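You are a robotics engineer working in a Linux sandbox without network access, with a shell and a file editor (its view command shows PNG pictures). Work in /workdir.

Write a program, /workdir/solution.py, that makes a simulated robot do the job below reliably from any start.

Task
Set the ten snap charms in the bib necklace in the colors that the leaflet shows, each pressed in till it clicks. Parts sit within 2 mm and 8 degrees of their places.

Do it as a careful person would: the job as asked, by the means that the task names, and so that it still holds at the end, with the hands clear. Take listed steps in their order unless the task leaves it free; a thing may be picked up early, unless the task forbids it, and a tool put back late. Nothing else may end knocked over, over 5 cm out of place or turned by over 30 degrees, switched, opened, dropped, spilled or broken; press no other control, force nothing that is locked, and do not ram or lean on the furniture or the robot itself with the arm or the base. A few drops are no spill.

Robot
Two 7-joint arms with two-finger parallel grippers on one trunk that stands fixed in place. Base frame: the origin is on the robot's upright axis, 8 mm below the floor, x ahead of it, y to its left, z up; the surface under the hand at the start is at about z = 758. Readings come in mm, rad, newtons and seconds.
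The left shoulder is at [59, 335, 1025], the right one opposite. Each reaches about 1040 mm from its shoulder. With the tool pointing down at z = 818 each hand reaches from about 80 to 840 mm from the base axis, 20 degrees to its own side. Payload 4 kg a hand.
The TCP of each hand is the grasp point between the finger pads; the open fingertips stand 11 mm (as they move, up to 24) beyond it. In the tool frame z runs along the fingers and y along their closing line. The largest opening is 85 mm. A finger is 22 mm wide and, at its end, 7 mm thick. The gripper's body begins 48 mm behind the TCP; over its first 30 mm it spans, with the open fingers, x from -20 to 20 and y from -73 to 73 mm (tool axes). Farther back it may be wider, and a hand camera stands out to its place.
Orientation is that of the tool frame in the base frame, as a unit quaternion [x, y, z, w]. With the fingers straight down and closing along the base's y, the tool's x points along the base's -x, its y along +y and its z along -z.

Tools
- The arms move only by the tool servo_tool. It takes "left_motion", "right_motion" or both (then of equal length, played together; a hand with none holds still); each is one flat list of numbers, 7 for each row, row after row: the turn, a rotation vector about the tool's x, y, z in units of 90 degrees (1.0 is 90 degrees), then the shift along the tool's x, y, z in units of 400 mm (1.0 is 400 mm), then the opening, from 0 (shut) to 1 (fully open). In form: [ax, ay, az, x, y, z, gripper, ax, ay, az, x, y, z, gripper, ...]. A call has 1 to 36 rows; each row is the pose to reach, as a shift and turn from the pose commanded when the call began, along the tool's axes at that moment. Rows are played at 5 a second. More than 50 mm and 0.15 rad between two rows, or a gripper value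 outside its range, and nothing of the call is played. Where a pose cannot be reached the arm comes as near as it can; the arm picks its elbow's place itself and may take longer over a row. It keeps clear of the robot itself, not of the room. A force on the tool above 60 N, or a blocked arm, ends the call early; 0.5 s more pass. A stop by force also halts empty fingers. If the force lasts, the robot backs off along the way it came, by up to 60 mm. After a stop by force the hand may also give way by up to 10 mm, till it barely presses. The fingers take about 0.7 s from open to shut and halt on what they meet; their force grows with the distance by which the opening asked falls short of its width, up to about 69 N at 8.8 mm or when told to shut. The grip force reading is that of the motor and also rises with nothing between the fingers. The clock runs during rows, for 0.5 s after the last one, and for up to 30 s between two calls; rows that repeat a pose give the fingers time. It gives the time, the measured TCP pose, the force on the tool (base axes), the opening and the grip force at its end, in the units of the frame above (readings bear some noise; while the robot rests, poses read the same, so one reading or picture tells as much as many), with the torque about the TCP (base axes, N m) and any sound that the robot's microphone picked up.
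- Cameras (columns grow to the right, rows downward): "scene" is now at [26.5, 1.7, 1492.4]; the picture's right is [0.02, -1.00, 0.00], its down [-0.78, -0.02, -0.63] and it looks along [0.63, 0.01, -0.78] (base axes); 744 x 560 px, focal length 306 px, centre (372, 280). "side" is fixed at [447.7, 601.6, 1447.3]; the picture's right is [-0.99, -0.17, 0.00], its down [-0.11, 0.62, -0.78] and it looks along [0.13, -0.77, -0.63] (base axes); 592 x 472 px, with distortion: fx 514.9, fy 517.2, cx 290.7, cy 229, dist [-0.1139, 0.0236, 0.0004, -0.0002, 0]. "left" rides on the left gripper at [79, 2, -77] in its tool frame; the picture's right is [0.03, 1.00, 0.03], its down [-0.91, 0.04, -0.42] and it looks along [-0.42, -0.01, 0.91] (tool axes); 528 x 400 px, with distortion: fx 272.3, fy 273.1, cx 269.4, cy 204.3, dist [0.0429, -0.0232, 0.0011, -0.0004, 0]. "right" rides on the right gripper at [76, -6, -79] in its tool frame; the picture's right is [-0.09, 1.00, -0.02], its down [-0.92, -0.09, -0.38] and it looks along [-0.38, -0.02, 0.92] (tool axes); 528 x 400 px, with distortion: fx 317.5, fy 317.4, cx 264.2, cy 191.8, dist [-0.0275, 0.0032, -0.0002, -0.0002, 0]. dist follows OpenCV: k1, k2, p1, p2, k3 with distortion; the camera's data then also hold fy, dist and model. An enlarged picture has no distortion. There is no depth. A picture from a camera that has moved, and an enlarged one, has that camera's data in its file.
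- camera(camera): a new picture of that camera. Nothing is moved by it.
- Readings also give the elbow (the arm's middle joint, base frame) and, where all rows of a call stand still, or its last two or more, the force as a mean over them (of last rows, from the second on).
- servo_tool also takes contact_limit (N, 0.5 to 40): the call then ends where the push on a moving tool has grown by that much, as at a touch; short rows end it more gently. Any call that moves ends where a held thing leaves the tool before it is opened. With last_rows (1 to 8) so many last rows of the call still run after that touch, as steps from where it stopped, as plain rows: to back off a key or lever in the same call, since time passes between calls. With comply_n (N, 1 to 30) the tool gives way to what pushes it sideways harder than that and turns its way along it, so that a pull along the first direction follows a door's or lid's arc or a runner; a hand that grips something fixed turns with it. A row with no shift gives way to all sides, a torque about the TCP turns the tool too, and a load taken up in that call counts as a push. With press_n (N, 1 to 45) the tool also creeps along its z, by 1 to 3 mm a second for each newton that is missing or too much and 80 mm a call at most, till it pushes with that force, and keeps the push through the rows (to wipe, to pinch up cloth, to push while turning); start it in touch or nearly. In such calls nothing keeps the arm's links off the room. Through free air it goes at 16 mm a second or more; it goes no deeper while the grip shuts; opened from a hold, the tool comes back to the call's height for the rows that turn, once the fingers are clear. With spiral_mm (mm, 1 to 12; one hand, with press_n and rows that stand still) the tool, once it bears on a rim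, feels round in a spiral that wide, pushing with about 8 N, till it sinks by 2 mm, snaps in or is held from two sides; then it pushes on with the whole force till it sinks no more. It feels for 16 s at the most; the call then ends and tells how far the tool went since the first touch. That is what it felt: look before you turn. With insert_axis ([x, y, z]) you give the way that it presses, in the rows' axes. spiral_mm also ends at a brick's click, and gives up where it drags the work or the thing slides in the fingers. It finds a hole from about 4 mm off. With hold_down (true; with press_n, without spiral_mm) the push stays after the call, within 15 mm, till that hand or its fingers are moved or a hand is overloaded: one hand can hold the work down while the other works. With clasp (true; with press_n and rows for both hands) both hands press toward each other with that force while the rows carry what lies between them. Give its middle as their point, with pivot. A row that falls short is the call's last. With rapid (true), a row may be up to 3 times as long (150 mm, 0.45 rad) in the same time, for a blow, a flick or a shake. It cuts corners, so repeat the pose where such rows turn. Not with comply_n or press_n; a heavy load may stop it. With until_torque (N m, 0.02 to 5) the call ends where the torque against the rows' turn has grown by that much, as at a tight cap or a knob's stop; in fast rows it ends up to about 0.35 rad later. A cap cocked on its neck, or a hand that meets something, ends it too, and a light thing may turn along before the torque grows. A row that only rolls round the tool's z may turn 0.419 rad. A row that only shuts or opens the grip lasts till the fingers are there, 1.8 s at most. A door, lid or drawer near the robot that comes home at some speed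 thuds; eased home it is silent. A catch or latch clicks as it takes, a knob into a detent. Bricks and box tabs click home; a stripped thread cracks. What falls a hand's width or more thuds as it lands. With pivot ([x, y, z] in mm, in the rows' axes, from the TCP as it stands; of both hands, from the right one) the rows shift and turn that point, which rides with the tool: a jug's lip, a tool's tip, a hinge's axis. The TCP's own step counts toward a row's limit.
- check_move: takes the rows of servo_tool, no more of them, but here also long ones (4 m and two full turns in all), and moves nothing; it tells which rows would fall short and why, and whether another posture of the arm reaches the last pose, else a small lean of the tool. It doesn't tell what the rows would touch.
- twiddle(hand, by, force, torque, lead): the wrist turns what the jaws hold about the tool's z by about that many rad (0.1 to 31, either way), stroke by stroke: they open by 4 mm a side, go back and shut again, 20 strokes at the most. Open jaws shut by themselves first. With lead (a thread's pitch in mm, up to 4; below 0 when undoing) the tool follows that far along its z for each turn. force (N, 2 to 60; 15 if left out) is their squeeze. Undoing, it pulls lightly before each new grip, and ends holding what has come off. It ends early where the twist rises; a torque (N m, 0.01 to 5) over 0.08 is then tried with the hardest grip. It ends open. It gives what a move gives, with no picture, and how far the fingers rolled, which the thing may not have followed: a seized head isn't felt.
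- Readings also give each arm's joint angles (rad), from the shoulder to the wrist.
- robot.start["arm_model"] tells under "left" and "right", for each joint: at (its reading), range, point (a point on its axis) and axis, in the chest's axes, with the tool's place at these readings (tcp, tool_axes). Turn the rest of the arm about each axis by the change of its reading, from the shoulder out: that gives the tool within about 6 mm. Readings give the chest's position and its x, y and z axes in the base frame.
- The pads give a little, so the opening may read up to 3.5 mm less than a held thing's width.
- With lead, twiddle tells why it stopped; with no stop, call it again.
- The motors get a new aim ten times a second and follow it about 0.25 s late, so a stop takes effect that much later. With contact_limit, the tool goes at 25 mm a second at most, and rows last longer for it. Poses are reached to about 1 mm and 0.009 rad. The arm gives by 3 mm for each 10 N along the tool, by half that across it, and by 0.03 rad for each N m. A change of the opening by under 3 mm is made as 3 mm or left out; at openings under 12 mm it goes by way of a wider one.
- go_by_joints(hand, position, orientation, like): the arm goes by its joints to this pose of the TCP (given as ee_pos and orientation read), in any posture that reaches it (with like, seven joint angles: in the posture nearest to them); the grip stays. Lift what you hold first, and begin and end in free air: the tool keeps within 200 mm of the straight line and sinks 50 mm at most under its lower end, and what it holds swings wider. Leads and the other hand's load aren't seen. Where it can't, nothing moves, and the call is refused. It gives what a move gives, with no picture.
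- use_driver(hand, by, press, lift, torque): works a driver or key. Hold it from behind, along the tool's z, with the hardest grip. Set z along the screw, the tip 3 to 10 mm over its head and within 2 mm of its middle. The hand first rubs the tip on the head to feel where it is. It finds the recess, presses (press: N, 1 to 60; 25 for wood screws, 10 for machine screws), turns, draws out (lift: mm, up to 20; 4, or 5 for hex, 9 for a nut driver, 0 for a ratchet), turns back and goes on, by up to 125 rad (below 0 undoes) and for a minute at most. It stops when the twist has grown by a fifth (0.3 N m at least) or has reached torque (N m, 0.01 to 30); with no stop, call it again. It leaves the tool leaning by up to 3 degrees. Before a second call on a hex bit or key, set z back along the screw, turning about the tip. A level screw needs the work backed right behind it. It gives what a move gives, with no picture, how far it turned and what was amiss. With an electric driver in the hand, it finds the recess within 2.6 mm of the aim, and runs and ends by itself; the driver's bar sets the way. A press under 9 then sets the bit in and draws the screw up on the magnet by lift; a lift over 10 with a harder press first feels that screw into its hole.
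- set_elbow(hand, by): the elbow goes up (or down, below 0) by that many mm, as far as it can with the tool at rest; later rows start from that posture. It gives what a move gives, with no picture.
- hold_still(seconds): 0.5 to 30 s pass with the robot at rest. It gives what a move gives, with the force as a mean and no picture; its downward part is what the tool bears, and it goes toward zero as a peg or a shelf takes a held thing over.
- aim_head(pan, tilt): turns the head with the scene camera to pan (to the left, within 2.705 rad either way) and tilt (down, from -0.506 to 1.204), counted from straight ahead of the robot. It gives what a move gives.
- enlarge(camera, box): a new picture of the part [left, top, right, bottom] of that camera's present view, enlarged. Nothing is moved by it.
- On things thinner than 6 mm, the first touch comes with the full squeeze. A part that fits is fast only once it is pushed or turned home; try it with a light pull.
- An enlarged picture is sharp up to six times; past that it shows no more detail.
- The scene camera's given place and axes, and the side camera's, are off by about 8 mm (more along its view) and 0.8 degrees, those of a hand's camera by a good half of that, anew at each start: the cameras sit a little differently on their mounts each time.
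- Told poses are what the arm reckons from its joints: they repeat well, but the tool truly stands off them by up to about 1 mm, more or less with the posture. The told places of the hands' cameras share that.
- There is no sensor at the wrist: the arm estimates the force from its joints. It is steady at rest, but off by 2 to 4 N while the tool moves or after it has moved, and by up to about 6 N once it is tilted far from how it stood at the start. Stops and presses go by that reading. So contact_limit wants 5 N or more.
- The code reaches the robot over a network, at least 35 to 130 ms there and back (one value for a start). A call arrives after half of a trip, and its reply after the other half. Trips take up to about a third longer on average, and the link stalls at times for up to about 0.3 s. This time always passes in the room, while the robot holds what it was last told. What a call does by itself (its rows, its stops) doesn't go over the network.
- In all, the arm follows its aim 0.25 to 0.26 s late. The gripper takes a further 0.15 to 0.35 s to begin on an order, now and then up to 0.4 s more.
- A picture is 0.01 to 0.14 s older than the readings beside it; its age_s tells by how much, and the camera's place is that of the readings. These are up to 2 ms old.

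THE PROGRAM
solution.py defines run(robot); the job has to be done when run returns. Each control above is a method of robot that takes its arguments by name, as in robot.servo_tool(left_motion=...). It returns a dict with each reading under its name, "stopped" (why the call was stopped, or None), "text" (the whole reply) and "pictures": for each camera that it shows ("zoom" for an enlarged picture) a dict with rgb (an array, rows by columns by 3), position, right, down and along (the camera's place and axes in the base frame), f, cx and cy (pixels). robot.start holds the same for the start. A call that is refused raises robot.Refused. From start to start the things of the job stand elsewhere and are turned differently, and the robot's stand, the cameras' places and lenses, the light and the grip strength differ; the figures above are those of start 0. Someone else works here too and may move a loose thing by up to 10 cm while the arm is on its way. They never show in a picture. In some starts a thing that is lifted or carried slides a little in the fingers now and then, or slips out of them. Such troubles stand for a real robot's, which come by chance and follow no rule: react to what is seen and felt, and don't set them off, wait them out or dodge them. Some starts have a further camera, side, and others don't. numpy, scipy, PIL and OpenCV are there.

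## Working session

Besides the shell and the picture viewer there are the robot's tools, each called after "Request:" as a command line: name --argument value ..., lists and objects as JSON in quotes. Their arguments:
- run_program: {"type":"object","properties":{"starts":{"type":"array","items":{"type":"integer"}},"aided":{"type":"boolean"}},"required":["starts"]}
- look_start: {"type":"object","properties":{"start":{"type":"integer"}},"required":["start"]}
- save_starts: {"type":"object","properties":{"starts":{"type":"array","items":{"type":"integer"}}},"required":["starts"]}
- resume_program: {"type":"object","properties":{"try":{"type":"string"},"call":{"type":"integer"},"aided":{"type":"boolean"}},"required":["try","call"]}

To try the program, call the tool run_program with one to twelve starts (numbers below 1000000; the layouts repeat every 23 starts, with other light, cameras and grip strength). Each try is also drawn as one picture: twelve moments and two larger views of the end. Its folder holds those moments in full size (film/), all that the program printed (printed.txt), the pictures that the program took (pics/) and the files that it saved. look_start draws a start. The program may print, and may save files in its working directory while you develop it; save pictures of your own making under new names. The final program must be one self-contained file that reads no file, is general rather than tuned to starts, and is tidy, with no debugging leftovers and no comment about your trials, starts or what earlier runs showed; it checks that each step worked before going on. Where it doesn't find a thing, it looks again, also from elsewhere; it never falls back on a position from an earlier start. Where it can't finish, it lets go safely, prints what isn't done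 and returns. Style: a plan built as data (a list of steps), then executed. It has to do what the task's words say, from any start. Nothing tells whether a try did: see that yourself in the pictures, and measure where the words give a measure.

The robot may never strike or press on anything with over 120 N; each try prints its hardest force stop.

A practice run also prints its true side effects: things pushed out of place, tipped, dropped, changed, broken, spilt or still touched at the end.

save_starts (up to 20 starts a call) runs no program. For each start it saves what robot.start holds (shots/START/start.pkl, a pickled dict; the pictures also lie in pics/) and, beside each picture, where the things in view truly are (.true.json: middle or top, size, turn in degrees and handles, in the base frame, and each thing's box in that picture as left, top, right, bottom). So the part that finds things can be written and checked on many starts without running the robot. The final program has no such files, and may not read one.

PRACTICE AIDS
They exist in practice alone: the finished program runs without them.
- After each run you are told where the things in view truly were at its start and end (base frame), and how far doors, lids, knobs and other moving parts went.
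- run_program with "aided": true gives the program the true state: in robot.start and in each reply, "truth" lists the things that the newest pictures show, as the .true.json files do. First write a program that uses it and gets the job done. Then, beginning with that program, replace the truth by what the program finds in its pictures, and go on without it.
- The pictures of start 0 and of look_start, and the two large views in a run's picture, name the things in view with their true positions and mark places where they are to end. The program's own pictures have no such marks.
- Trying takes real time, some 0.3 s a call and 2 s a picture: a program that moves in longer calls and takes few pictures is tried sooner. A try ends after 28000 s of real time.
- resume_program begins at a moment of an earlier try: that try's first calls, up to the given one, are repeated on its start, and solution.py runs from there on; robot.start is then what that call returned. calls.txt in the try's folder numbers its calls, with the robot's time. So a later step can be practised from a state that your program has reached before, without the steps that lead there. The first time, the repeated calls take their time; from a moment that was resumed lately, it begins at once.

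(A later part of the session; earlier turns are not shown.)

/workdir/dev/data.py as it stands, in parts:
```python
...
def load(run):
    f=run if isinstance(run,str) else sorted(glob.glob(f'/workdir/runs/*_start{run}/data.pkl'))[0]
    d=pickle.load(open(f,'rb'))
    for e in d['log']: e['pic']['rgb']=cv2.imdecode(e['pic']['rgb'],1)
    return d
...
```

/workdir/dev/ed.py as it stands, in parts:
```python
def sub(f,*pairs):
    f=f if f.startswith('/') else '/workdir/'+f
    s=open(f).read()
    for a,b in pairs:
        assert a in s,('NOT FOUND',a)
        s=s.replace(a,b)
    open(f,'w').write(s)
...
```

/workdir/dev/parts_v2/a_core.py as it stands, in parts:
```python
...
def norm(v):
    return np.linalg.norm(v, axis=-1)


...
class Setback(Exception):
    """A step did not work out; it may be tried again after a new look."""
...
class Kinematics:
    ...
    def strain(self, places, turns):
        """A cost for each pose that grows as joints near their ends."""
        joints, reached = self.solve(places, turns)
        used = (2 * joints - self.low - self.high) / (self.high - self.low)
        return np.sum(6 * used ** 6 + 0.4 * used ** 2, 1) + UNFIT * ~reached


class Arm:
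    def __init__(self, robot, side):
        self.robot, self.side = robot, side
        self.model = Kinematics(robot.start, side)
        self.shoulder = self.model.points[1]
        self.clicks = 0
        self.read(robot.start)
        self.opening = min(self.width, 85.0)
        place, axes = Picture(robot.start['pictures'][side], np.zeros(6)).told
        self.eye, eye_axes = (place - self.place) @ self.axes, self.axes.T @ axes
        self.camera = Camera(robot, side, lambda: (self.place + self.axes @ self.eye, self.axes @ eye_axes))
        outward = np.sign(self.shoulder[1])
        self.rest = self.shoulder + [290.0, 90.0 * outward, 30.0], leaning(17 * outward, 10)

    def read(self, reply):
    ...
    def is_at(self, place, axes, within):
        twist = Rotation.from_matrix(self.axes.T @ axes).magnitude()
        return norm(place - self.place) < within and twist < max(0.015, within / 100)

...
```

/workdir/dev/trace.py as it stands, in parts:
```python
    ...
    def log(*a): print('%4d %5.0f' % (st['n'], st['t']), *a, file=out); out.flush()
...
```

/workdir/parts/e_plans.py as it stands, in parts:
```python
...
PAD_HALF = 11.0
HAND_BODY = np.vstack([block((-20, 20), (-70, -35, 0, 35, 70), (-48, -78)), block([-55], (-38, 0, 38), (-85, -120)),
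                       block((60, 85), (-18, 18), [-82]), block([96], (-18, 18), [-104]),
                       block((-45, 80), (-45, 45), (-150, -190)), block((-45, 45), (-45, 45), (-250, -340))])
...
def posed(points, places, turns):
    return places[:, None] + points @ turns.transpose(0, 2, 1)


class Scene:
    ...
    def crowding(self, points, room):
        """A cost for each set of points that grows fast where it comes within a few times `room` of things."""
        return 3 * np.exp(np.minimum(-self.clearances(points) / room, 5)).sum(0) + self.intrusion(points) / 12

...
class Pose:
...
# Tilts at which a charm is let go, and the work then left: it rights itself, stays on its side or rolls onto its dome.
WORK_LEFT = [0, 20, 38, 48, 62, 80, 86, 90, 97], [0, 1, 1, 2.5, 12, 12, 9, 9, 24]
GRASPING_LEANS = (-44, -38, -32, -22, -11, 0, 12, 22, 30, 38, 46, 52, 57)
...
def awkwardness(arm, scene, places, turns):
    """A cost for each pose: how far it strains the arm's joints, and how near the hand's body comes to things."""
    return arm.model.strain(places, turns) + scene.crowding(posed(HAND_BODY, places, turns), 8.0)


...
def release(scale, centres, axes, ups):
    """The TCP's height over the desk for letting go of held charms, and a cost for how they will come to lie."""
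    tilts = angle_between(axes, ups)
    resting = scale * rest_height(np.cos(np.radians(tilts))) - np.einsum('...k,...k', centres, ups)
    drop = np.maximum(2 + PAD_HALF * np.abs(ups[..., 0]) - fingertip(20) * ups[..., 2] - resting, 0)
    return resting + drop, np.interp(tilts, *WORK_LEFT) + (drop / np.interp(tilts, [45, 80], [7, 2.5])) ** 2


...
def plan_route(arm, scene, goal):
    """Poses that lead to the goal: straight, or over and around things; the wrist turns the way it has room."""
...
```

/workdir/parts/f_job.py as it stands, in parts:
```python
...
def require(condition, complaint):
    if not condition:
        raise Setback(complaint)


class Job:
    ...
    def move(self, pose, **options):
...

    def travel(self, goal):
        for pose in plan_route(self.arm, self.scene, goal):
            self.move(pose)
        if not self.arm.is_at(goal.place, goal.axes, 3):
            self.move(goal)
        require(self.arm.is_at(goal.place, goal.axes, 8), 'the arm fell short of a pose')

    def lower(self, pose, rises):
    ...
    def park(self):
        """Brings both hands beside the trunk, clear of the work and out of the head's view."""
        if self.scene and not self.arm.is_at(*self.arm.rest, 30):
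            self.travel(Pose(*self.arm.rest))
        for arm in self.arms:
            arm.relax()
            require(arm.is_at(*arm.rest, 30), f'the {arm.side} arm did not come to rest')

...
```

Request:
run_program --starts '[0,1,5,6]' --aided true

```text
start 0: the program ran to its end; ended at 686 s after 397 calls; force stops 0; side effects: none; picture: runs/025_start0/film.png
truly, at the start (base frame, mm): necklace board middle [593.0, -128.0, 770.0], turned 61.0 degrees; snap charm middle [607.0, 83.0, 780.0], turned -94.0 degrees; snap charm middle [684.0, 163.0, 765.0], turned -30.0 degrees; snap charm middle [670.0, 204.0, 765.0], turned 166.0 degrees; snap charm middle [755.0, 75.0, 765.0], turned -29.0 degrees; snap charm middle [667.0, 63.0, 778.0], turned 138.0 degrees; snap charm middle [569.0, 86.0, 780.0], turned -94.0 degrees; snap charm middle [697.0, 93.0, 778.0], turned -9.0 degrees; snap charm middle [727.0, 168.0, 765.0], turned -172.0 degrees; snap charm middle [727.0, 37.0, 765.0], turned 38.0 degrees; snap charm middle [644.0, 97.0, 778.0], turned 14.0 degrees; leaflet middle [832.0, -280.0, 953.0], turned -100.0 degrees; charm holder middle [646.0, 100.0, 767.0], turned -94.0 degrees; label printer print button middle [868.0, -89.0, 846.0], slid to -0.0 (shut 0.0, open 2.0); label printer power button middle [878.0, -22.0, 846.0], slid to -0.0 (shut 0.0, open 2.0)
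truly, at the end (base frame, mm): necklace board middle [593.0, -128.0, 770.0], turned 61.0 degrees; snap charm middle [629.0, 277.0, 766.0], turned 169.0 degrees; snap charm middle [684.0, 163.0, 765.0], turned -30.0 degrees; snap charm middle [670.0, 204.0, 765.0], turned 166.0 degrees; snap charm middle [755.0, 75.0, 765.0], turned -29.0 degrees; snap charm middle [667.0, 63.0, 778.0], turned 138.0 degrees; snap charm middle [569.0, 86.0, 780.0], turned -94.0 degrees; snap charm middle [697.0, 93.0, 778.0], turned -9.0 degrees; snap charm middle [727.0, 168.0, 765.0], turned -172.0 degrees; snap charm middle [727.0, 37.0, 765.0], turned 38.0 degrees; snap charm middle [644.0, 97.0, 778.0], turned 14.0 degrees; charm holder middle [646.0, 100.0, 767.0], turned -94.0 degrees; order slip middle [671.0, 454.0, 758.0], turned -98.0 degrees; hang tag middle [792.0, 416.0, 758.0], turned -93.0 degrees; label printer power button middle [878.0, -22.0, 846.0], slid to -0.0 (shut 0.0, open 2.0); flower brooch middle [682.0, 563.0, 763.0], turned 172.0 degrees
truly, parts that move: label printer print button slides from 0 (shut) to 2 (open) mm: -0 at the start, -0 to -0 on the way, -0 at the end; label printer power button slides from 0 (shut) to 2 (open) mm: -0 at the start, -0 to -0 on the way, -0 at the end; label printer lid turns from 0 (shut) to 100 (open) degrees: -0 at the start, -0 to -0 on the way, -0 at the end; seal embosser handle turns from 0 (shut) to 18 (open) degrees: -0 at the start, -0 to -0 on the way, -0 at the end
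All ten charms have clicked into their sockets.

start 1: the program ran to its end; ended at 1088 s after 677 calls; force stops 0; side effects: none; picture: runs/025_start1/film.png
truly, at the start (base frame, mm): necklace board middle [554.0, -118.0, 761.0], turned -84.0 degrees; snap charm middle [631.0, 99.0, 770.0], turned -87.0 degrees; snap charm middle [656.0, 234.0, 755.0], turned -10.0 degrees; snap charm middle [675.0, 84.0, 768.0], turned -27.0 degrees; snap charm middle [637.0, 192.0, 755.0], turned -13.0 degrees; snap charm middle [531.0, 106.0, 768.0], turned -162.0 degrees; snap charm middle [499.0, 72.0, 768.0], turned 61.0 degrees; snap charm middle [506.0, 131.0, 770.0], turned -87.0 degrees; snap charm middle [590.0, 176.0, 755.0], turned -106.0 degrees; snap charm middle [547.0, 134.0, 770.0], turned -87.0 degrees; snap charm middle [643.0, 61.0, 755.0], turned 175.0 degrees; order slip middle [552.0, 467.0, 748.0], turned -91.0 degrees; hang tag middle [676.0, 444.0, 748.0], turned -86.0 degrees; eyelet press lever middle [826.0, 540.0, 1002.0], turned to -0.0 degrees (shut 0.0, open 50.0); flower brooch middle [549.0, 577.0, 752.0], turned 179.0 degrees; gift box lid middle [679.0, 569.0, 774.0], turned -178.0 degrees
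truly, at the end (base frame, mm): necklace board middle [554.0, -118.0, 761.0], turned -84.0 degrees; snap charm middle [559.0, 366.0, 755.0], turned -28.0 degrees; snap charm middle [656.0, 234.0, 755.0], turned -10.0 degrees; snap charm middle [675.0, 84.0, 768.0], turned -27.0 degrees; snap charm middle [571.0, 278.0, 757.0], turned -171.0 degrees; snap charm middle [531.0, 106.0, 768.0], turned -162.0 degrees; snap charm middle [499.0, 72.0, 768.0], turned 61.0 degrees; snap charm middle [506.0, 131.0, 770.0], turned -87.0 degrees; snap charm middle [590.0, 176.0, 755.0], turned -106.0 degrees; snap charm middle [547.0, 134.0, 770.0], turned -87.0 degrees; snap charm middle [643.0, 61.0, 755.0], turned 175.0 degrees; charm holder middle [589.0, 116.0, 757.0], turned -87.0 degrees; order slip middle [552.0, 467.0, 748.0], turned -91.0 degrees; hang tag middle [676.0, 444.0, 748.0], turned -86.0 degrees; flower brooch middle [549.0, 577.0, 752.0], turned 179.0 degrees; seal embosser handle middle [853.0, 349.0, 826.0], turned to -0.0 degrees (shut 0.0, open 18.0)
truly, parts that move: eyelet press lever turns from 0 (shut) to 50 (open) degrees: -0 at the start, -0 to -0 on the way, -0 at the end; label printer print button slides from 0 (shut) to 2 (open) mm: -0 at the start, -0 to -0 on the way, -0 at the end; label printer power button slides from 0 (shut) to 2 (open) mm: -0 at the start, -0 to -0 on the way, -0 at the end; seal embosser handle turns from 0 (shut) to 18 (open) degrees: -0 at the start, -0 to -0 on the way, -0 at the end; label printer lid turns from 0 (shut) to 100 (open) degrees: -0 at the start, -0 to -0 on the way, -0 at the end; code scanner power button slides from 0 (shut) to 2 (open) mm: -0 at the start, -0 to -0 on the way, -0 at the end
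All ten charms have clicked into their sockets.

start 5: the program ran to its end; ended at 722 s after 424 calls; force stops 0; side effects: none; picture: runs/025_start5/film.png
truly, at the start (base frame, mm): necklace board middle [612.0, -220.0, 770.0], turned -91.0 degrees; snap charm middle [663.0, 27.0, 777.0], turned -166.0 degrees; snap charm middle [582.0, 47.0, 777.0], turned 167.0 degrees; snap charm middle [547.0, 93.0, 777.0], turned -117.0 degrees; snap charm middle [588.0, 138.0, 765.0], turned 92.0 degrees; snap charm middle [658.0, 123.0, 765.0], turned 160.0 degrees; snap charm middle [548.0, 39.0, 778.0], turned -104.0 degrees; snap charm middle [718.0, -40.0, 765.0], turned -174.0 degrees; snap charm middle [705.0, -10.0, 777.0], turned 51.0 degrees; snap charm middle [696.0, 133.0, 765.0], turned 105.0 degrees; snap charm middle [716.0, 45.0, 777.0], turned 85.0 degrees; charm holder middle [624.0, 40.0, 766.0], turned -104.0 degrees; order slip middle [585.0, 370.0, 758.0], turned -91.0 degrees; hang tag middle [710.0, 347.0, 758.0], turned -86.0 degrees; code scanner power button middle [913.0, 72.0, 1022.0], slid to -0.0 (shut 0.0, open 2.0); leaflet middle [837.0, -339.0, 952.0], turned -91.0 degrees
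truly, at the end (base frame, mm): necklace board middle [612.0, -220.0, 770.0], turned -91.0 degrees; snap charm middle [510.0, -414.0, 767.0], turned 6.0 degrees; snap charm middle [582.0, 47.0, 777.0], turned 167.0 degrees; snap charm middle [547.0, 93.0, 777.0], turned -117.0 degrees; snap charm middle [588.0, 138.0, 765.0], turned 92.0 degrees; snap charm middle [658.0, 123.0, 765.0], turned 160.0 degrees; snap charm middle [548.0, 39.0, 778.0], turned -104.0 degrees; snap charm middle [718.0, -40.0, 765.0], turned -174.0 degrees; snap charm middle [705.0, -10.0, 777.0], turned 51.0 degrees; snap charm middle [696.0, 133.0, 765.0], turned 105.0 degrees; snap charm middle [716.0, 45.0, 777.0], turned 85.0 degrees; leaflet middle [837.0, -339.0, 952.0], turned -91.0 degrees; bracelet sleeve middle [609.0, -721.0, 764.0], turned -91.0 degrees; flower brooch middle [583.0, 480.0, 763.0], turned 179.0 degrees; order slip middle [585.0, 370.0, 758.0], turned -91.0 degrees; label printer print button middle [847.0, -145.0, 845.0], slid to -0.0 (shut 0.0, open 2.0)
truly, parts that move: code scanner power button slides from 0 (shut) to 2 (open) mm: -0 at the start, -0 to -0 on the way, -0 at the end; label printer print button slides from 0 (shut) to 2 (open) mm: -0 at the start, -0 to -0 on the way, -0 at the end; label printer power button slides from 0 (shut) to 2 (open) mm: -0 at the start, -0 to -0 on the way, -0 at the end; label printer lid turns from 0 (shut) to 100 (open) degrees: -0 at the start, -0 to -0 on the way, -0 at the end
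All ten charms have clicked into their sockets.

start 6: the program ran to its end; ended at 402 s after 232 calls; force stops 0; side effects: bib charm is still touched; picture: runs/025_start6/film.png
truly, at the start (base frame, mm): necklace board middle [590.0, -76.0, 760.0], turned -68.0 degrees; snap charm middle [577.0, 125.0, 766.0], turned -82.0 degrees; snap charm middle [575.0, 217.0, 754.0], turned -141.0 degrees; snap charm middle [672.0, 275.0, 754.0], turned -179.0 degrees; snap charm middle [535.0, 161.0, 766.0], turned -82.0 degrees; snap charm middle [633.0, 118.0, 766.0], turned -149.0 degrees; snap charm middle [538.0, 83.0, 754.0], turned 179.0 degrees; snap charm middle [546.0, 263.0, 754.0], turned -38.0 degrees; snap charm middle [614.0, 254.0, 754.0], turned 12.0 degrees; snap charm middle [703.0, 159.0, 766.0], turned 40.0 degrees; snap charm middle [611.0, 153.0, 766.0], turned -45.0 degrees; order slip middle [520.0, 492.0, 747.0], turned -82.0 degrees; hang tag middle [647.0, 490.0, 747.0], turned -77.0 degrees; flower brooch middle [499.0, 600.0, 751.0], turned -172.0 degrees; gift box lid middle [629.0, 614.0, 774.0], turned -169.0 degrees; gift box middle [629.0, 614.0, 762.0], turned -169.0 degrees
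truly, at the end (base frame, mm): necklace board middle [590.0, -76.0, 760.0], turned -68.0 degrees; snap charm middle [465.0, -247.0, 754.0], turned -22.0 degrees; snap charm middle [575.0, 217.0, 754.0], turned -141.0 degrees; snap charm middle [672.0, 275.0, 754.0], turned -179.0 degrees; snap charm middle [510.0, -233.0, 825.0], turned -175.0 degrees; snap charm middle [633.0, 118.0, 766.0], turned -149.0 degrees; snap charm middle [538.0, 83.0, 754.0], turned 179.0 degrees; snap charm middle [546.0, 263.0, 754.0], turned -38.0 degrees; snap charm middle [614.0, 254.0, 754.0], turned 12.0 degrees; snap charm middle [703.0, 159.0, 766.0], turned 40.0 degrees; snap charm middle [611.0, 153.0, 766.0], turned -45.0 degrees; order slip middle [520.0, 492.0, 747.0], turned -82.0 degrees; flower brooch middle [499.0, 600.0, 751.0], turned -172.0 degrees; leaflet middle [888.0, -165.0, 941.0], turned -82.0 degrees; bracelet sleeve middle [726.0, -580.0, 753.0], turned -82.0 degrees; charm holder middle [610.0, 151.0, 755.0], turned -82.0 degrees
truly, parts that move: label printer print button slides from 0 (shut) to 2 (open) mm: -0 at the start, -0 to -0 on the way, -0 at the end; label printer power button slides from 0 (shut) to 2 (open) mm: -0 at the start, -0 to -0 on the way, -0 at the end; label printer lid turns from 0 (shut) to 100 (open) degrees: -0 at the start, -0 to -0 on the way, -0 at the end
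Not done: exp (the arm fell short of a pose)
```

```bash
cd /workdir && cat > dev/lays.py <<'E'
import sys,glob,re,numpy as np
np.set_printoptions(precision=0,suppress=True)
vec=lambda s:np.array([float(v) for v in s.split()])
rows=[]
for run in sys.argv[1:]:
  for d in sorted(glob.glob(f'/workdir/runs/{int(run):03d}_*')):
    L=open(d+'/log.txt').read().split('\n')
    for i,l in enumerate(L):
        if ' lay ' in l:
            fit=[x for x in L[:i] if ' fit ' in x][-1]; held=[x for x in L[:i] if ' held ' in x and 'lam' in x][-1]
            t=int(re.search(r'tilt (\d+)',fit)[1])
            nx=[x for x in L[i:] if ' fit ' in x or 'SETBACK' in x][:1]
            if not nx or 'SETBACK' in nx[0]: continue
            c=vec(re.search(r'\[(.*?)\]',held)[1]); lean=float(re.search(r'lean (\S+)',l)[1]); tl=int(l.split()[-1]); a=np.radians(lean); b=np.radians(tl)
            h=(c[0]*np.sin(a)-(c[2]-24.1)*np.cos(a))+11*abs(np.sin(a))+2-max(9*np.sin(b)+5.75*abs(np.cos(b)),2.7*np.sin(b)+9.45*np.cos(b))
            mv=vec(re.search(r'\[(.*?)\]',nx[0])[1])-vec(re.search(r'\[(.*?)\]',l)[1])
            rows.append((tl,'%3d (s%s:%s was %d x%.0f lean %.0f drop %.0f) -> %s %s mv %.0f'%(tl,d.split('start')[1],l.split()[0],t,c[0],lean,max(h,0),re.search(r'tilt (\d+)',nx[0])[1],nx[0].split()[-1],np.hypot(*mv[:2]))))
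for r in sorted(rows): print(r[1])
E
python dev/lays.py 25; grep "SETBACK\|STOP\|HEARD" runs/025*/log.txt | cut -c14-140
```

```text
 54 (s5:326 was 90 x4 lean -36 drop 0) -> 30 T31 mv 4
 55 (s1:140 was 91 x-4 lean -24 drop 1) -> 0 T0 mv 5
 55 (s1:182 was 90 x4 lean 24 drop 1) -> 0 T0 mv 4
 55 (s1:267 was 91 x-4 lean -24 drop 1) -> 0 T0 mv 3
 55 (s1:555 was 91 x-4 lean 48 drop 0) -> 0 T0 mv 4
 62 (s5:167 was 90 x1 lean -39 drop 0) -> 0 T0 mv 4
 62 (s5:194 was 0 x7 lean 18 drop 0) -> 0 T0 mv 20
 62 (s5:262 was 90 x11 lean 6 drop 0) -> 0 T0 mv 6
 62 (s5:281 was 0 x7 lean 18 drop 1) -> 90 T90 mv 16
 62 (s6:110 was 90 x4 lean -39 drop 0) -> 0 T0 mv 0
 63 (s0:258 was 89 x-5 lean 39 drop 0) -> 0 T0 mv 0
 63 (s6:154 was 90 x5 lean -39 drop 0) -> 0 T0 mv 1
 67 (s1:436 was 91 x-9 lean -12 drop 1) -> 90 T90 mv 18
 68 (s0:152 was 90 x4 lean -33 drop 0) -> 90 T90 mv 11
 68 (s1:484 was 90 x4 lean -33 drop 0) -> 90 T90 mv 12
 68 (s5:146 was 90 x12 lean 0 drop 0) -> 90 T90 mv 15
 70 (s1:159 was 0 x-6 lean -24 drop 3) -> 89 T90 mv 11
 70 (s1:328 was 0 x-6 lean -18 drop 1) -> 89 T90 mv 8
 70 (s6:86 was 0 x-7 lean -18 drop 2) -> 90 T90 mv 10
 74 (s1:510 was 90 x0 lean -27 drop 0) -> 90 T90 mv 12
 74 (s1:534 was 90 x4 lean -27 drop 0) -> 90 T90 mv 8
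 74 (s5:387 was 90 x1 lean -27 drop 0) -> 89 T90 mv 10
 78 (s1:225 was 0 x-5 lean -21 drop 2) -> 90 T90 mv 11
 78 (s5:216 was 0 x-6 lean -21 drop 2) -> 180 T180 mv 10
 84 (s0:133 was 90 x-5 lean 18 drop 0) -> 90 T90 mv 2
 84 (s0:196 was 90 x-5 lean 18 drop 0) -> 90 T90 mv 1
 84 (s0:323 was 90 x-5 lean 18 drop 0) -> 90 T90 mv 2
 84 (s1:350 was 90 x-13 lean 6 drop 0) -> 90 T90 mv 11
 84 (s1:460 was 91 x4 lean -18 drop 0) -> 90 T90 mv 2
 84 (s1:574 was 0 x-3 lean -27 drop 2) -> 180 T180 mv 7
 84 (s5:346 was 30 x-7 lean 54 drop 0) -> 90 T90 mv 11
 87 (s0:113 was 90 x-5 lean 15 drop 0) -> 90 T90 mv 1
 87 (s0:277 was 0 x-4 lean -30 drop 3) -> 180 T180 mv 9
 87 (s1:287 was 0 x-4 lean -30 drop 3) -> 180 T180 mv 1
 87 (s1:664 was 90 x-5 lean 15 drop 0) -> 90 T90 mv 1
 87 (s5:69 was 0 x-5 lean -30 drop 3) -> 180 T180 mv 12
 87 (s6:177 was 0 x-4 lean -30 drop 3) -> 180 T180 mv 3
 88 (s0:301 was 180 x-0 lean 60 drop 1) -> 91 T90 mv 22
 88 (s0:67 was 0 x-2 lean -36 drop 3) -> 180 T180 mv 11
 88 (s0:91 was 180 x-0 lean 60 drop 0) -> 90 T90 mv 24
 88 (s1:597 was 180 x0 lean 60 drop 1) -> 90 T90 mv 22
 88 (s1:622 was 91 x-5 lean 15 drop 0) -> 90 T90 mv 1
 88 (s5:240 was 180 x2 lean 60 drop 2) -> 90 T90 mv 25
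 88 (s5:96 was 180 x3 lean 54 drop 3) -> 90 T90 mv 19
 88 (s6:132 was 0 x-2 lean -36 drop 3) -> 90 T90 mv 14
 90 (s1:203 was 0 x-4 lean -33 drop 4) -> 0 T0 mv 25
 91 (s1:79 was 0 x-2 lean -33 drop 3) -> 90 T90 mv 15
 92 (s0:175 was 90 x-5 lean 9 drop 0) -> 90 T90 mv 2
 93 (s0:238 was 90 x-5 lean 9 drop 0) -> 90 T90 mv 3
 93 (s1:120 was 91 x-13 lean 24 drop 0) -> 91 T90 mv 4
 93 (s1:371 was 90 x-12 lean 15 drop 0) -> 91 T90 mv 7
 93 (s1:644 was 90 x-4 lean 9 drop 0) -> 90 T90 mv 1
 93 (s5:121 was 93 x2 lean 0 drop 0) -> 90 T90 mv 3
 94 (s0:364 was 90 x-4 lean 9 drop 0) -> 90 T90 mv 2
 95 (s5:411 was 90 x6 lean -6 drop 0) -> 90 T90 mv 2
 96 (s0:217 was 90 x-5 lean 6 drop 0) -> 90 T90 mv 5
 96 (s0:343 was 90 x-6 lean 6 drop 0) -> 90 T90 mv 4
 96 (s0:385 was 90 x-5 lean 6 drop 0) -> 90 T90 mv 4
 96 (s1:246 was 90 x-13 lean 18 drop 0) -> 91 T90 mv 6
 96 (s1:393 was 91 x-13 lean 27 drop 0) -> 90 T90 mv 2
 96 (s1:415 was 93 x-13 lean 15 drop 0) -> 91 T90 mv 7
 96 (s1:99 was 90 x-13 lean 18 drop 0) -> 91 T90 mv 4
 96 (s5:304 was 90 x-1 lean 6 drop 0) -> 90 T90 mv 4
 96 (s5:367 was 90 x-2 lean 6 drop 0) -> 90 T90 mv 1
t1/log.txt: 305   496 SETBACK the charm is no longer where it was
t6/log.txt: 200   345 SETBACK the fingers missed the charm
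t6/log.txt: 226   396 SETBACK the arm fell short of a pose
t6/log.txt: 228   398 SETBACK the arm fell short of a pose
t6/log.txt: 230   400 SETBACK the arm fell short of a pose
t6/log.txt: 232   402 SETBACK the arm fell short of a pose
```

```bash
cd /workdir && tail -22 runs/025_start6/log.txt | cut -c1-170; sed -n '222,228p' runs/025_start6/calls.txt | cut -c1-400; grep -n "^ 3[3-5][0-9] " runs/023_start17/log.txt | cut -c1-170
```

```text
 191   331 grasp right False cost 9.7 lean -32 yaw -76 side 0 open 27 [-0.4 -0.  26.3] clear [  1.8 106.3]
 196   339 refind [ 0.3 -0.2 -0.5] 0.82 err [ 0.1 -0.4  1.2] T180
 199   343   lower 0 [-0.1  0.1  0.2]
 200   345 SETBACK the fingers missed the charm
 205   349 survey [576.6 -81.1 773.5] 292.5 0.977 [609.5 151.  760.5] pu574,217:0.98 pu671,275:0.97 pi613,253:0.97 bl546,263:0.97 re537,83:0.96 ye609,152:0.94 bl631,118:0
 205   349 choose teal [534.2 161.4 771.1] tilt 0 az 0 tr 0.92
 205   349 views ['0.8', '0.6', '2.3']
 213   373 fit right 2 teal [534.9 161.2 770.1] tilt 0 az 0 tr 0.84 err [-0.1  0.2  2.2] T0
 213   373 grasp right False cost 11.2 lean 57 yaw 66 side 0 open 27 [-3.7 -0.  20.8] clear [ 1.9 14.2]
 216   379 refind [-1.  -0.4 -0.2] 0.94 err [-1.1 -0.2  2. ] T0
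 219   383   lower 0 [0.3 0.6 0.1]
 221   386 held False [-4.1  0.  20.4] lam 57 w 0.0
 221   386 lay cost 5.1 lean -33 yaw -103 side 0 open 25 [ 506.7 -334.1  776.4] tilt 90
 226   396 SETBACK the arm fell short of a pose
 226   396 lay cost 5.1 lean -33 yaw -103 side 0 open 25 [ 506.7 -334.1  776.4] tilt 90
 228   398 SETBACK the arm fell short of a pose
 228   398 lay cost 5.1 lean -33 yaw -103 side 0 open 25 [ 506.7 -334.1  776.4] tilt 90
 230   400 SETBACK the arm fell short of a pose
 230   400 lay cost 5.1 lean -33 yaw -103 side 0 open 25 [ 506.7 -334.1  776.4] tilt 90
 232   402 SETBACK the arm fell short of a pose
 232   402 END empty [0, 1, 2, 3, 4, 5, 6, 7, 8, 9] cpu 45 pics 56
 232   402 TRUE 156.3/-19.5/180 242.5/-19.5/0 313.0/-19.5/0 192.7/-7.5/0 151.5/-7.5/0 117.7/-19.5/0 290.8/-19.5/0 281.0/-19.5/0 219.4/-7.5/0 180.4/-7.5/0
222 387.9 s servo_tool
223 391.1 s servo_tool
224 394.0 s servo_tool
225 394.8 s servo_tool
226 395.5 s servo_tool
227 396.9 s servo_tool
228 397.7 s servo_tool
127: 332   571   lower 0 [-0.   0.1 -0.4]
128: 334   575 held False [ 6.6  0.  19.2] lam 90 w -0.6
129: 334   575 lay cost 7.1 lean 0 yaw 82 side 0 open 25 [659.1 243.5 771. ] tilt 90
130: 338   580   lower 0 [ 0.7 -0.4  0.3]
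131: 340   583 views ['0.9', '0.7', '1.1']
132: 347   596 fit left 2 teal [661.  249.5 751. ] tilt 90 az 81 tr 0.81 err [0.7 0.7 1. ] T90
133: 349   598 fit left 3 teal [661.1 249.7 750.9] tilt 89 az 81 tr 0.79 err [0.8 0.8 0.8] T90
134: 349   598 grasp left False cost 9.1 lean -0 yaw 81 side -0 open 28 [ 6.8 -0.  19.6] clear [ 5.6 79.7]
135: 352   606 SETBACK the arm fell short of a pose
136: 355   623   joints left
137: 358   623 survey [ 609.8 -165.1  768.6] 266.0 1.057 [676.   66.2 753.5] bl750,110:0.97 pu658,141:0.97 re599,58:0.94 ye672,45:0.90 pi777,6:0.90 bl708,39:0.89 pi673,10
```

```bash
cd /workdir && cat > dev/exp9.py <<'E'

def run(robot):
    np.set_printoptions(precision=2, suppress=True)
    print(robot.start['text'][:1500])
E
cat parts/*.py dev/exp9.py > solution.py; python - <<'E'
import pickle,numpy as np
s=pickle.load(open('shots/6/start.pkl','rb'))
print(np.array(s['arm_model']['right']['range']).T)
E
```

```text
[[-3.05433 -2.19911 -3.05433  0.03491 -3.05433 -2.04204 -3.05433]
 [ 3.05433  2.19911  3.05433  2.53073  3.05433  2.04204  3.05433]]
```

Request:
resume_program --try "025_start6" --call 226

```text
start 6: the program ran to its end; ended at 396 s after 0 calls; force stops 0; side effects: bib charm is still touched; picture: runs/026_start6/film.png
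truly, at the start (base frame, mm): necklace board middle [590.0, -76.0, 760.0], turned -68.0 degrees; snap charm middle [577.0, 125.0, 766.0], turned -82.0 degrees; snap charm middle [575.0, 217.0, 754.0], turned -141.0 degrees; snap charm middle [672.0, 275.0, 754.0], turned -179.0 degrees; snap charm middle [535.0, 161.0, 766.0], turned -82.0 degrees; snap charm middle [633.0, 118.0, 766.0], turned -149.0 degrees; snap charm middle [538.0, 83.0, 754.0], turned 179.0 degrees; snap charm middle [546.0, 263.0, 754.0], turned -38.0 degrees; snap charm middle [614.0, 254.0, 754.0], turned 12.0 degrees; snap charm middle [703.0, 159.0, 766.0], turned 40.0 degrees; snap charm middle [611.0, 153.0, 766.0], turned -45.0 degrees; order slip middle [520.0, 492.0, 747.0], turned -82.0 degrees; hang tag middle [647.0, 490.0, 747.0], turned -77.0 degrees; flower brooch middle [499.0, 600.0, 751.0], turned -172.0 degrees; gift box lid middle [629.0, 614.0, 774.0], turned -169.0 degrees; gift box middle [629.0, 614.0, 762.0], turned -169.0 degrees
truly, at the end (base frame, mm): necklace board middle [590.0, -76.0, 760.0], turned -68.0 degrees; snap charm middle [465.0, -247.0, 754.0], turned -22.0 degrees; snap charm middle [575.0, 217.0, 754.0], turned -141.0 degrees; snap charm middle [672.0, 275.0, 754.0], turned -179.0 degrees; snap charm middle [512.0, -226.0, 828.0], turned -174.0 degrees; snap charm middle [633.0, 118.0, 766.0], turned -149.0 degrees; snap charm middle [538.0, 83.0, 754.0], turned 179.0 degrees; snap charm middle [546.0, 263.0, 754.0], turned -38.0 degrees; snap charm middle [614.0, 254.0, 754.0], turned 12.0 degrees; snap charm middle [703.0, 159.0, 766.0], turned 40.0 degrees; snap charm middle [611.0, 153.0, 766.0], turned -45.0 degrees; order slip middle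 [520.0, 492.0, 747.0], turned -82.0 degrees; leaflet middle [888.0, -165.0, 941.0], turned -82.0 degrees; flower brooch middle [499.0, 600.0, 751.0], turned -172.0 degrees; bracelet sleeve middle [726.0, -580.0, 753.0], turned -82.0 degrees; charm holder middle [610.0, 151.0, 755.0], turned -82.0 degrees
truly, parts that move: label printer print button slides from 0 (shut) to 2 (open) mm: -0 at the start, -0 to -0 on the way, -0 at the end; label printer power button slides from 0 (shut) to 2 (open) mm: -0 at the start, -0 to -0 on the way, -0 at the end; label printer lid turns from 0 (shut) to 100 (open) degrees: -0 at the start, -0 to -0 on the way, -0 at the end
time: 395.5
left_ee_pos: [353.3, 423.7, 1054.5]
left_orientation: [0.985, 0.148, 0.085, -0.012]
left_ft_force: [-0.1, -1.2, 0.1]
left_ft_torque: [0.28, 0.23, 0.19]
left_grip_width: 85.2
left_finger_force: 0.1
left_joint angles: [-0.367, -0.113, -0.042, 1.953, -0.012, 1.129, 0.03]
left_elbow: [13.0, 317.9, 1443.0]
right_ee_pos: [510.1, -241.5, 846.1]
right_orientation: [0.785, -0.558, -0.059, -0.263]
right_ft_force: [-0.3, 0.4, -0.3]
right_ft_torque: [0.0, -0.12, 0.05]
right_grip_width: 17.6
right_finger_force: 43.2
right_joint angles: [0.675, 1.129, 1.487, 2.046, 1.606, -1.74, -3.058]
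right_elbow: [366.3, -99.0, 1198.9]
right hand out of reach, approached as far as the arm can: row 1 (row 1: joint 7 at its end (1 is at the shoulder); short by 19.0 mm and 0.122 rad)
right joints allow a turn about the tool's z of: [0.0, -6.109]
chest position: [-0.0, -0.2, 1024.8]
chest axes: [[1.0, 0.0, 0.0], [0.0, 1.0, 0.0], [0.0, 0.0, 1.0]]
head pan, tilt: [0.03, 0.92]
```

```bash
cd /workdir && python - <<'E'
import sys; sys.path.insert(0,'dev')
from ed import *
sub('parts/e_plans.py',('[0, 20, 38, 48, 62, 80, 86, 90, 97], [0, 1, 1, 2.5, 12, 12, 9, 9, 24]','[0, 45, 56, 66, 90, 96, 103], [0, 1, 2, 10, 10, 11, 25]'),
('np.maximum(2 + PAD_HALF','np.maximum(1.5 + PAD_HALF'),('[45, 80], [7, 2.5]','[35, 60], [7, 2]'),
('''    return arm.model.strain(places, turns) + scene.crowding(posed(HAND_BODY, places, turns), 8.0)
''','''    failures = sum((norm(places - pose.place) < 200) & (norm(turns - pose.axes).max(-1) < 0.7) for pose in arm.missed)
    return arm.model.strain(places, turns) + scene.crowding(posed(HAND_BODY, places, turns), 8.0) + 4 * failures
'''))
sub('parts/a_core.py',('''        self.clicks = 0
''','''        self.clicks, self.missed = 0, []
'''))
sub('parts/f_job.py',('''    def travel(self, goal):
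        for pose in plan_route(self.arm, self.scene, goal):
            self.move(pose)
        if not self.arm.is_at(goal.place, goal.axes, 3):
            self.move(goal)
        require(self.arm.is_at(goal.place, goal.axes, 8), 'the arm fell short of a pose')
''','''    def head_for(self, goal):
        for pose in plan_route(self.arm, self.scene, goal):
            self.move(pose)

    def travel(self, goal):
        self.head_for(goal)
        if not self.arm.is_at(goal.place, goal.axes, 3):
            self.move(goal)
        if not self.arm.is_at(goal.place, goal.axes, 8):
            self.arm.missed.append(goal)
            raise Setback('the arm fell short of a pose')
'''),('self.travel(Pose(*self.arm.rest))','self.head_for(Pose(*self.arm.rest))'))
E
dev/mk.sh
```

```text
1671 solution.py
```

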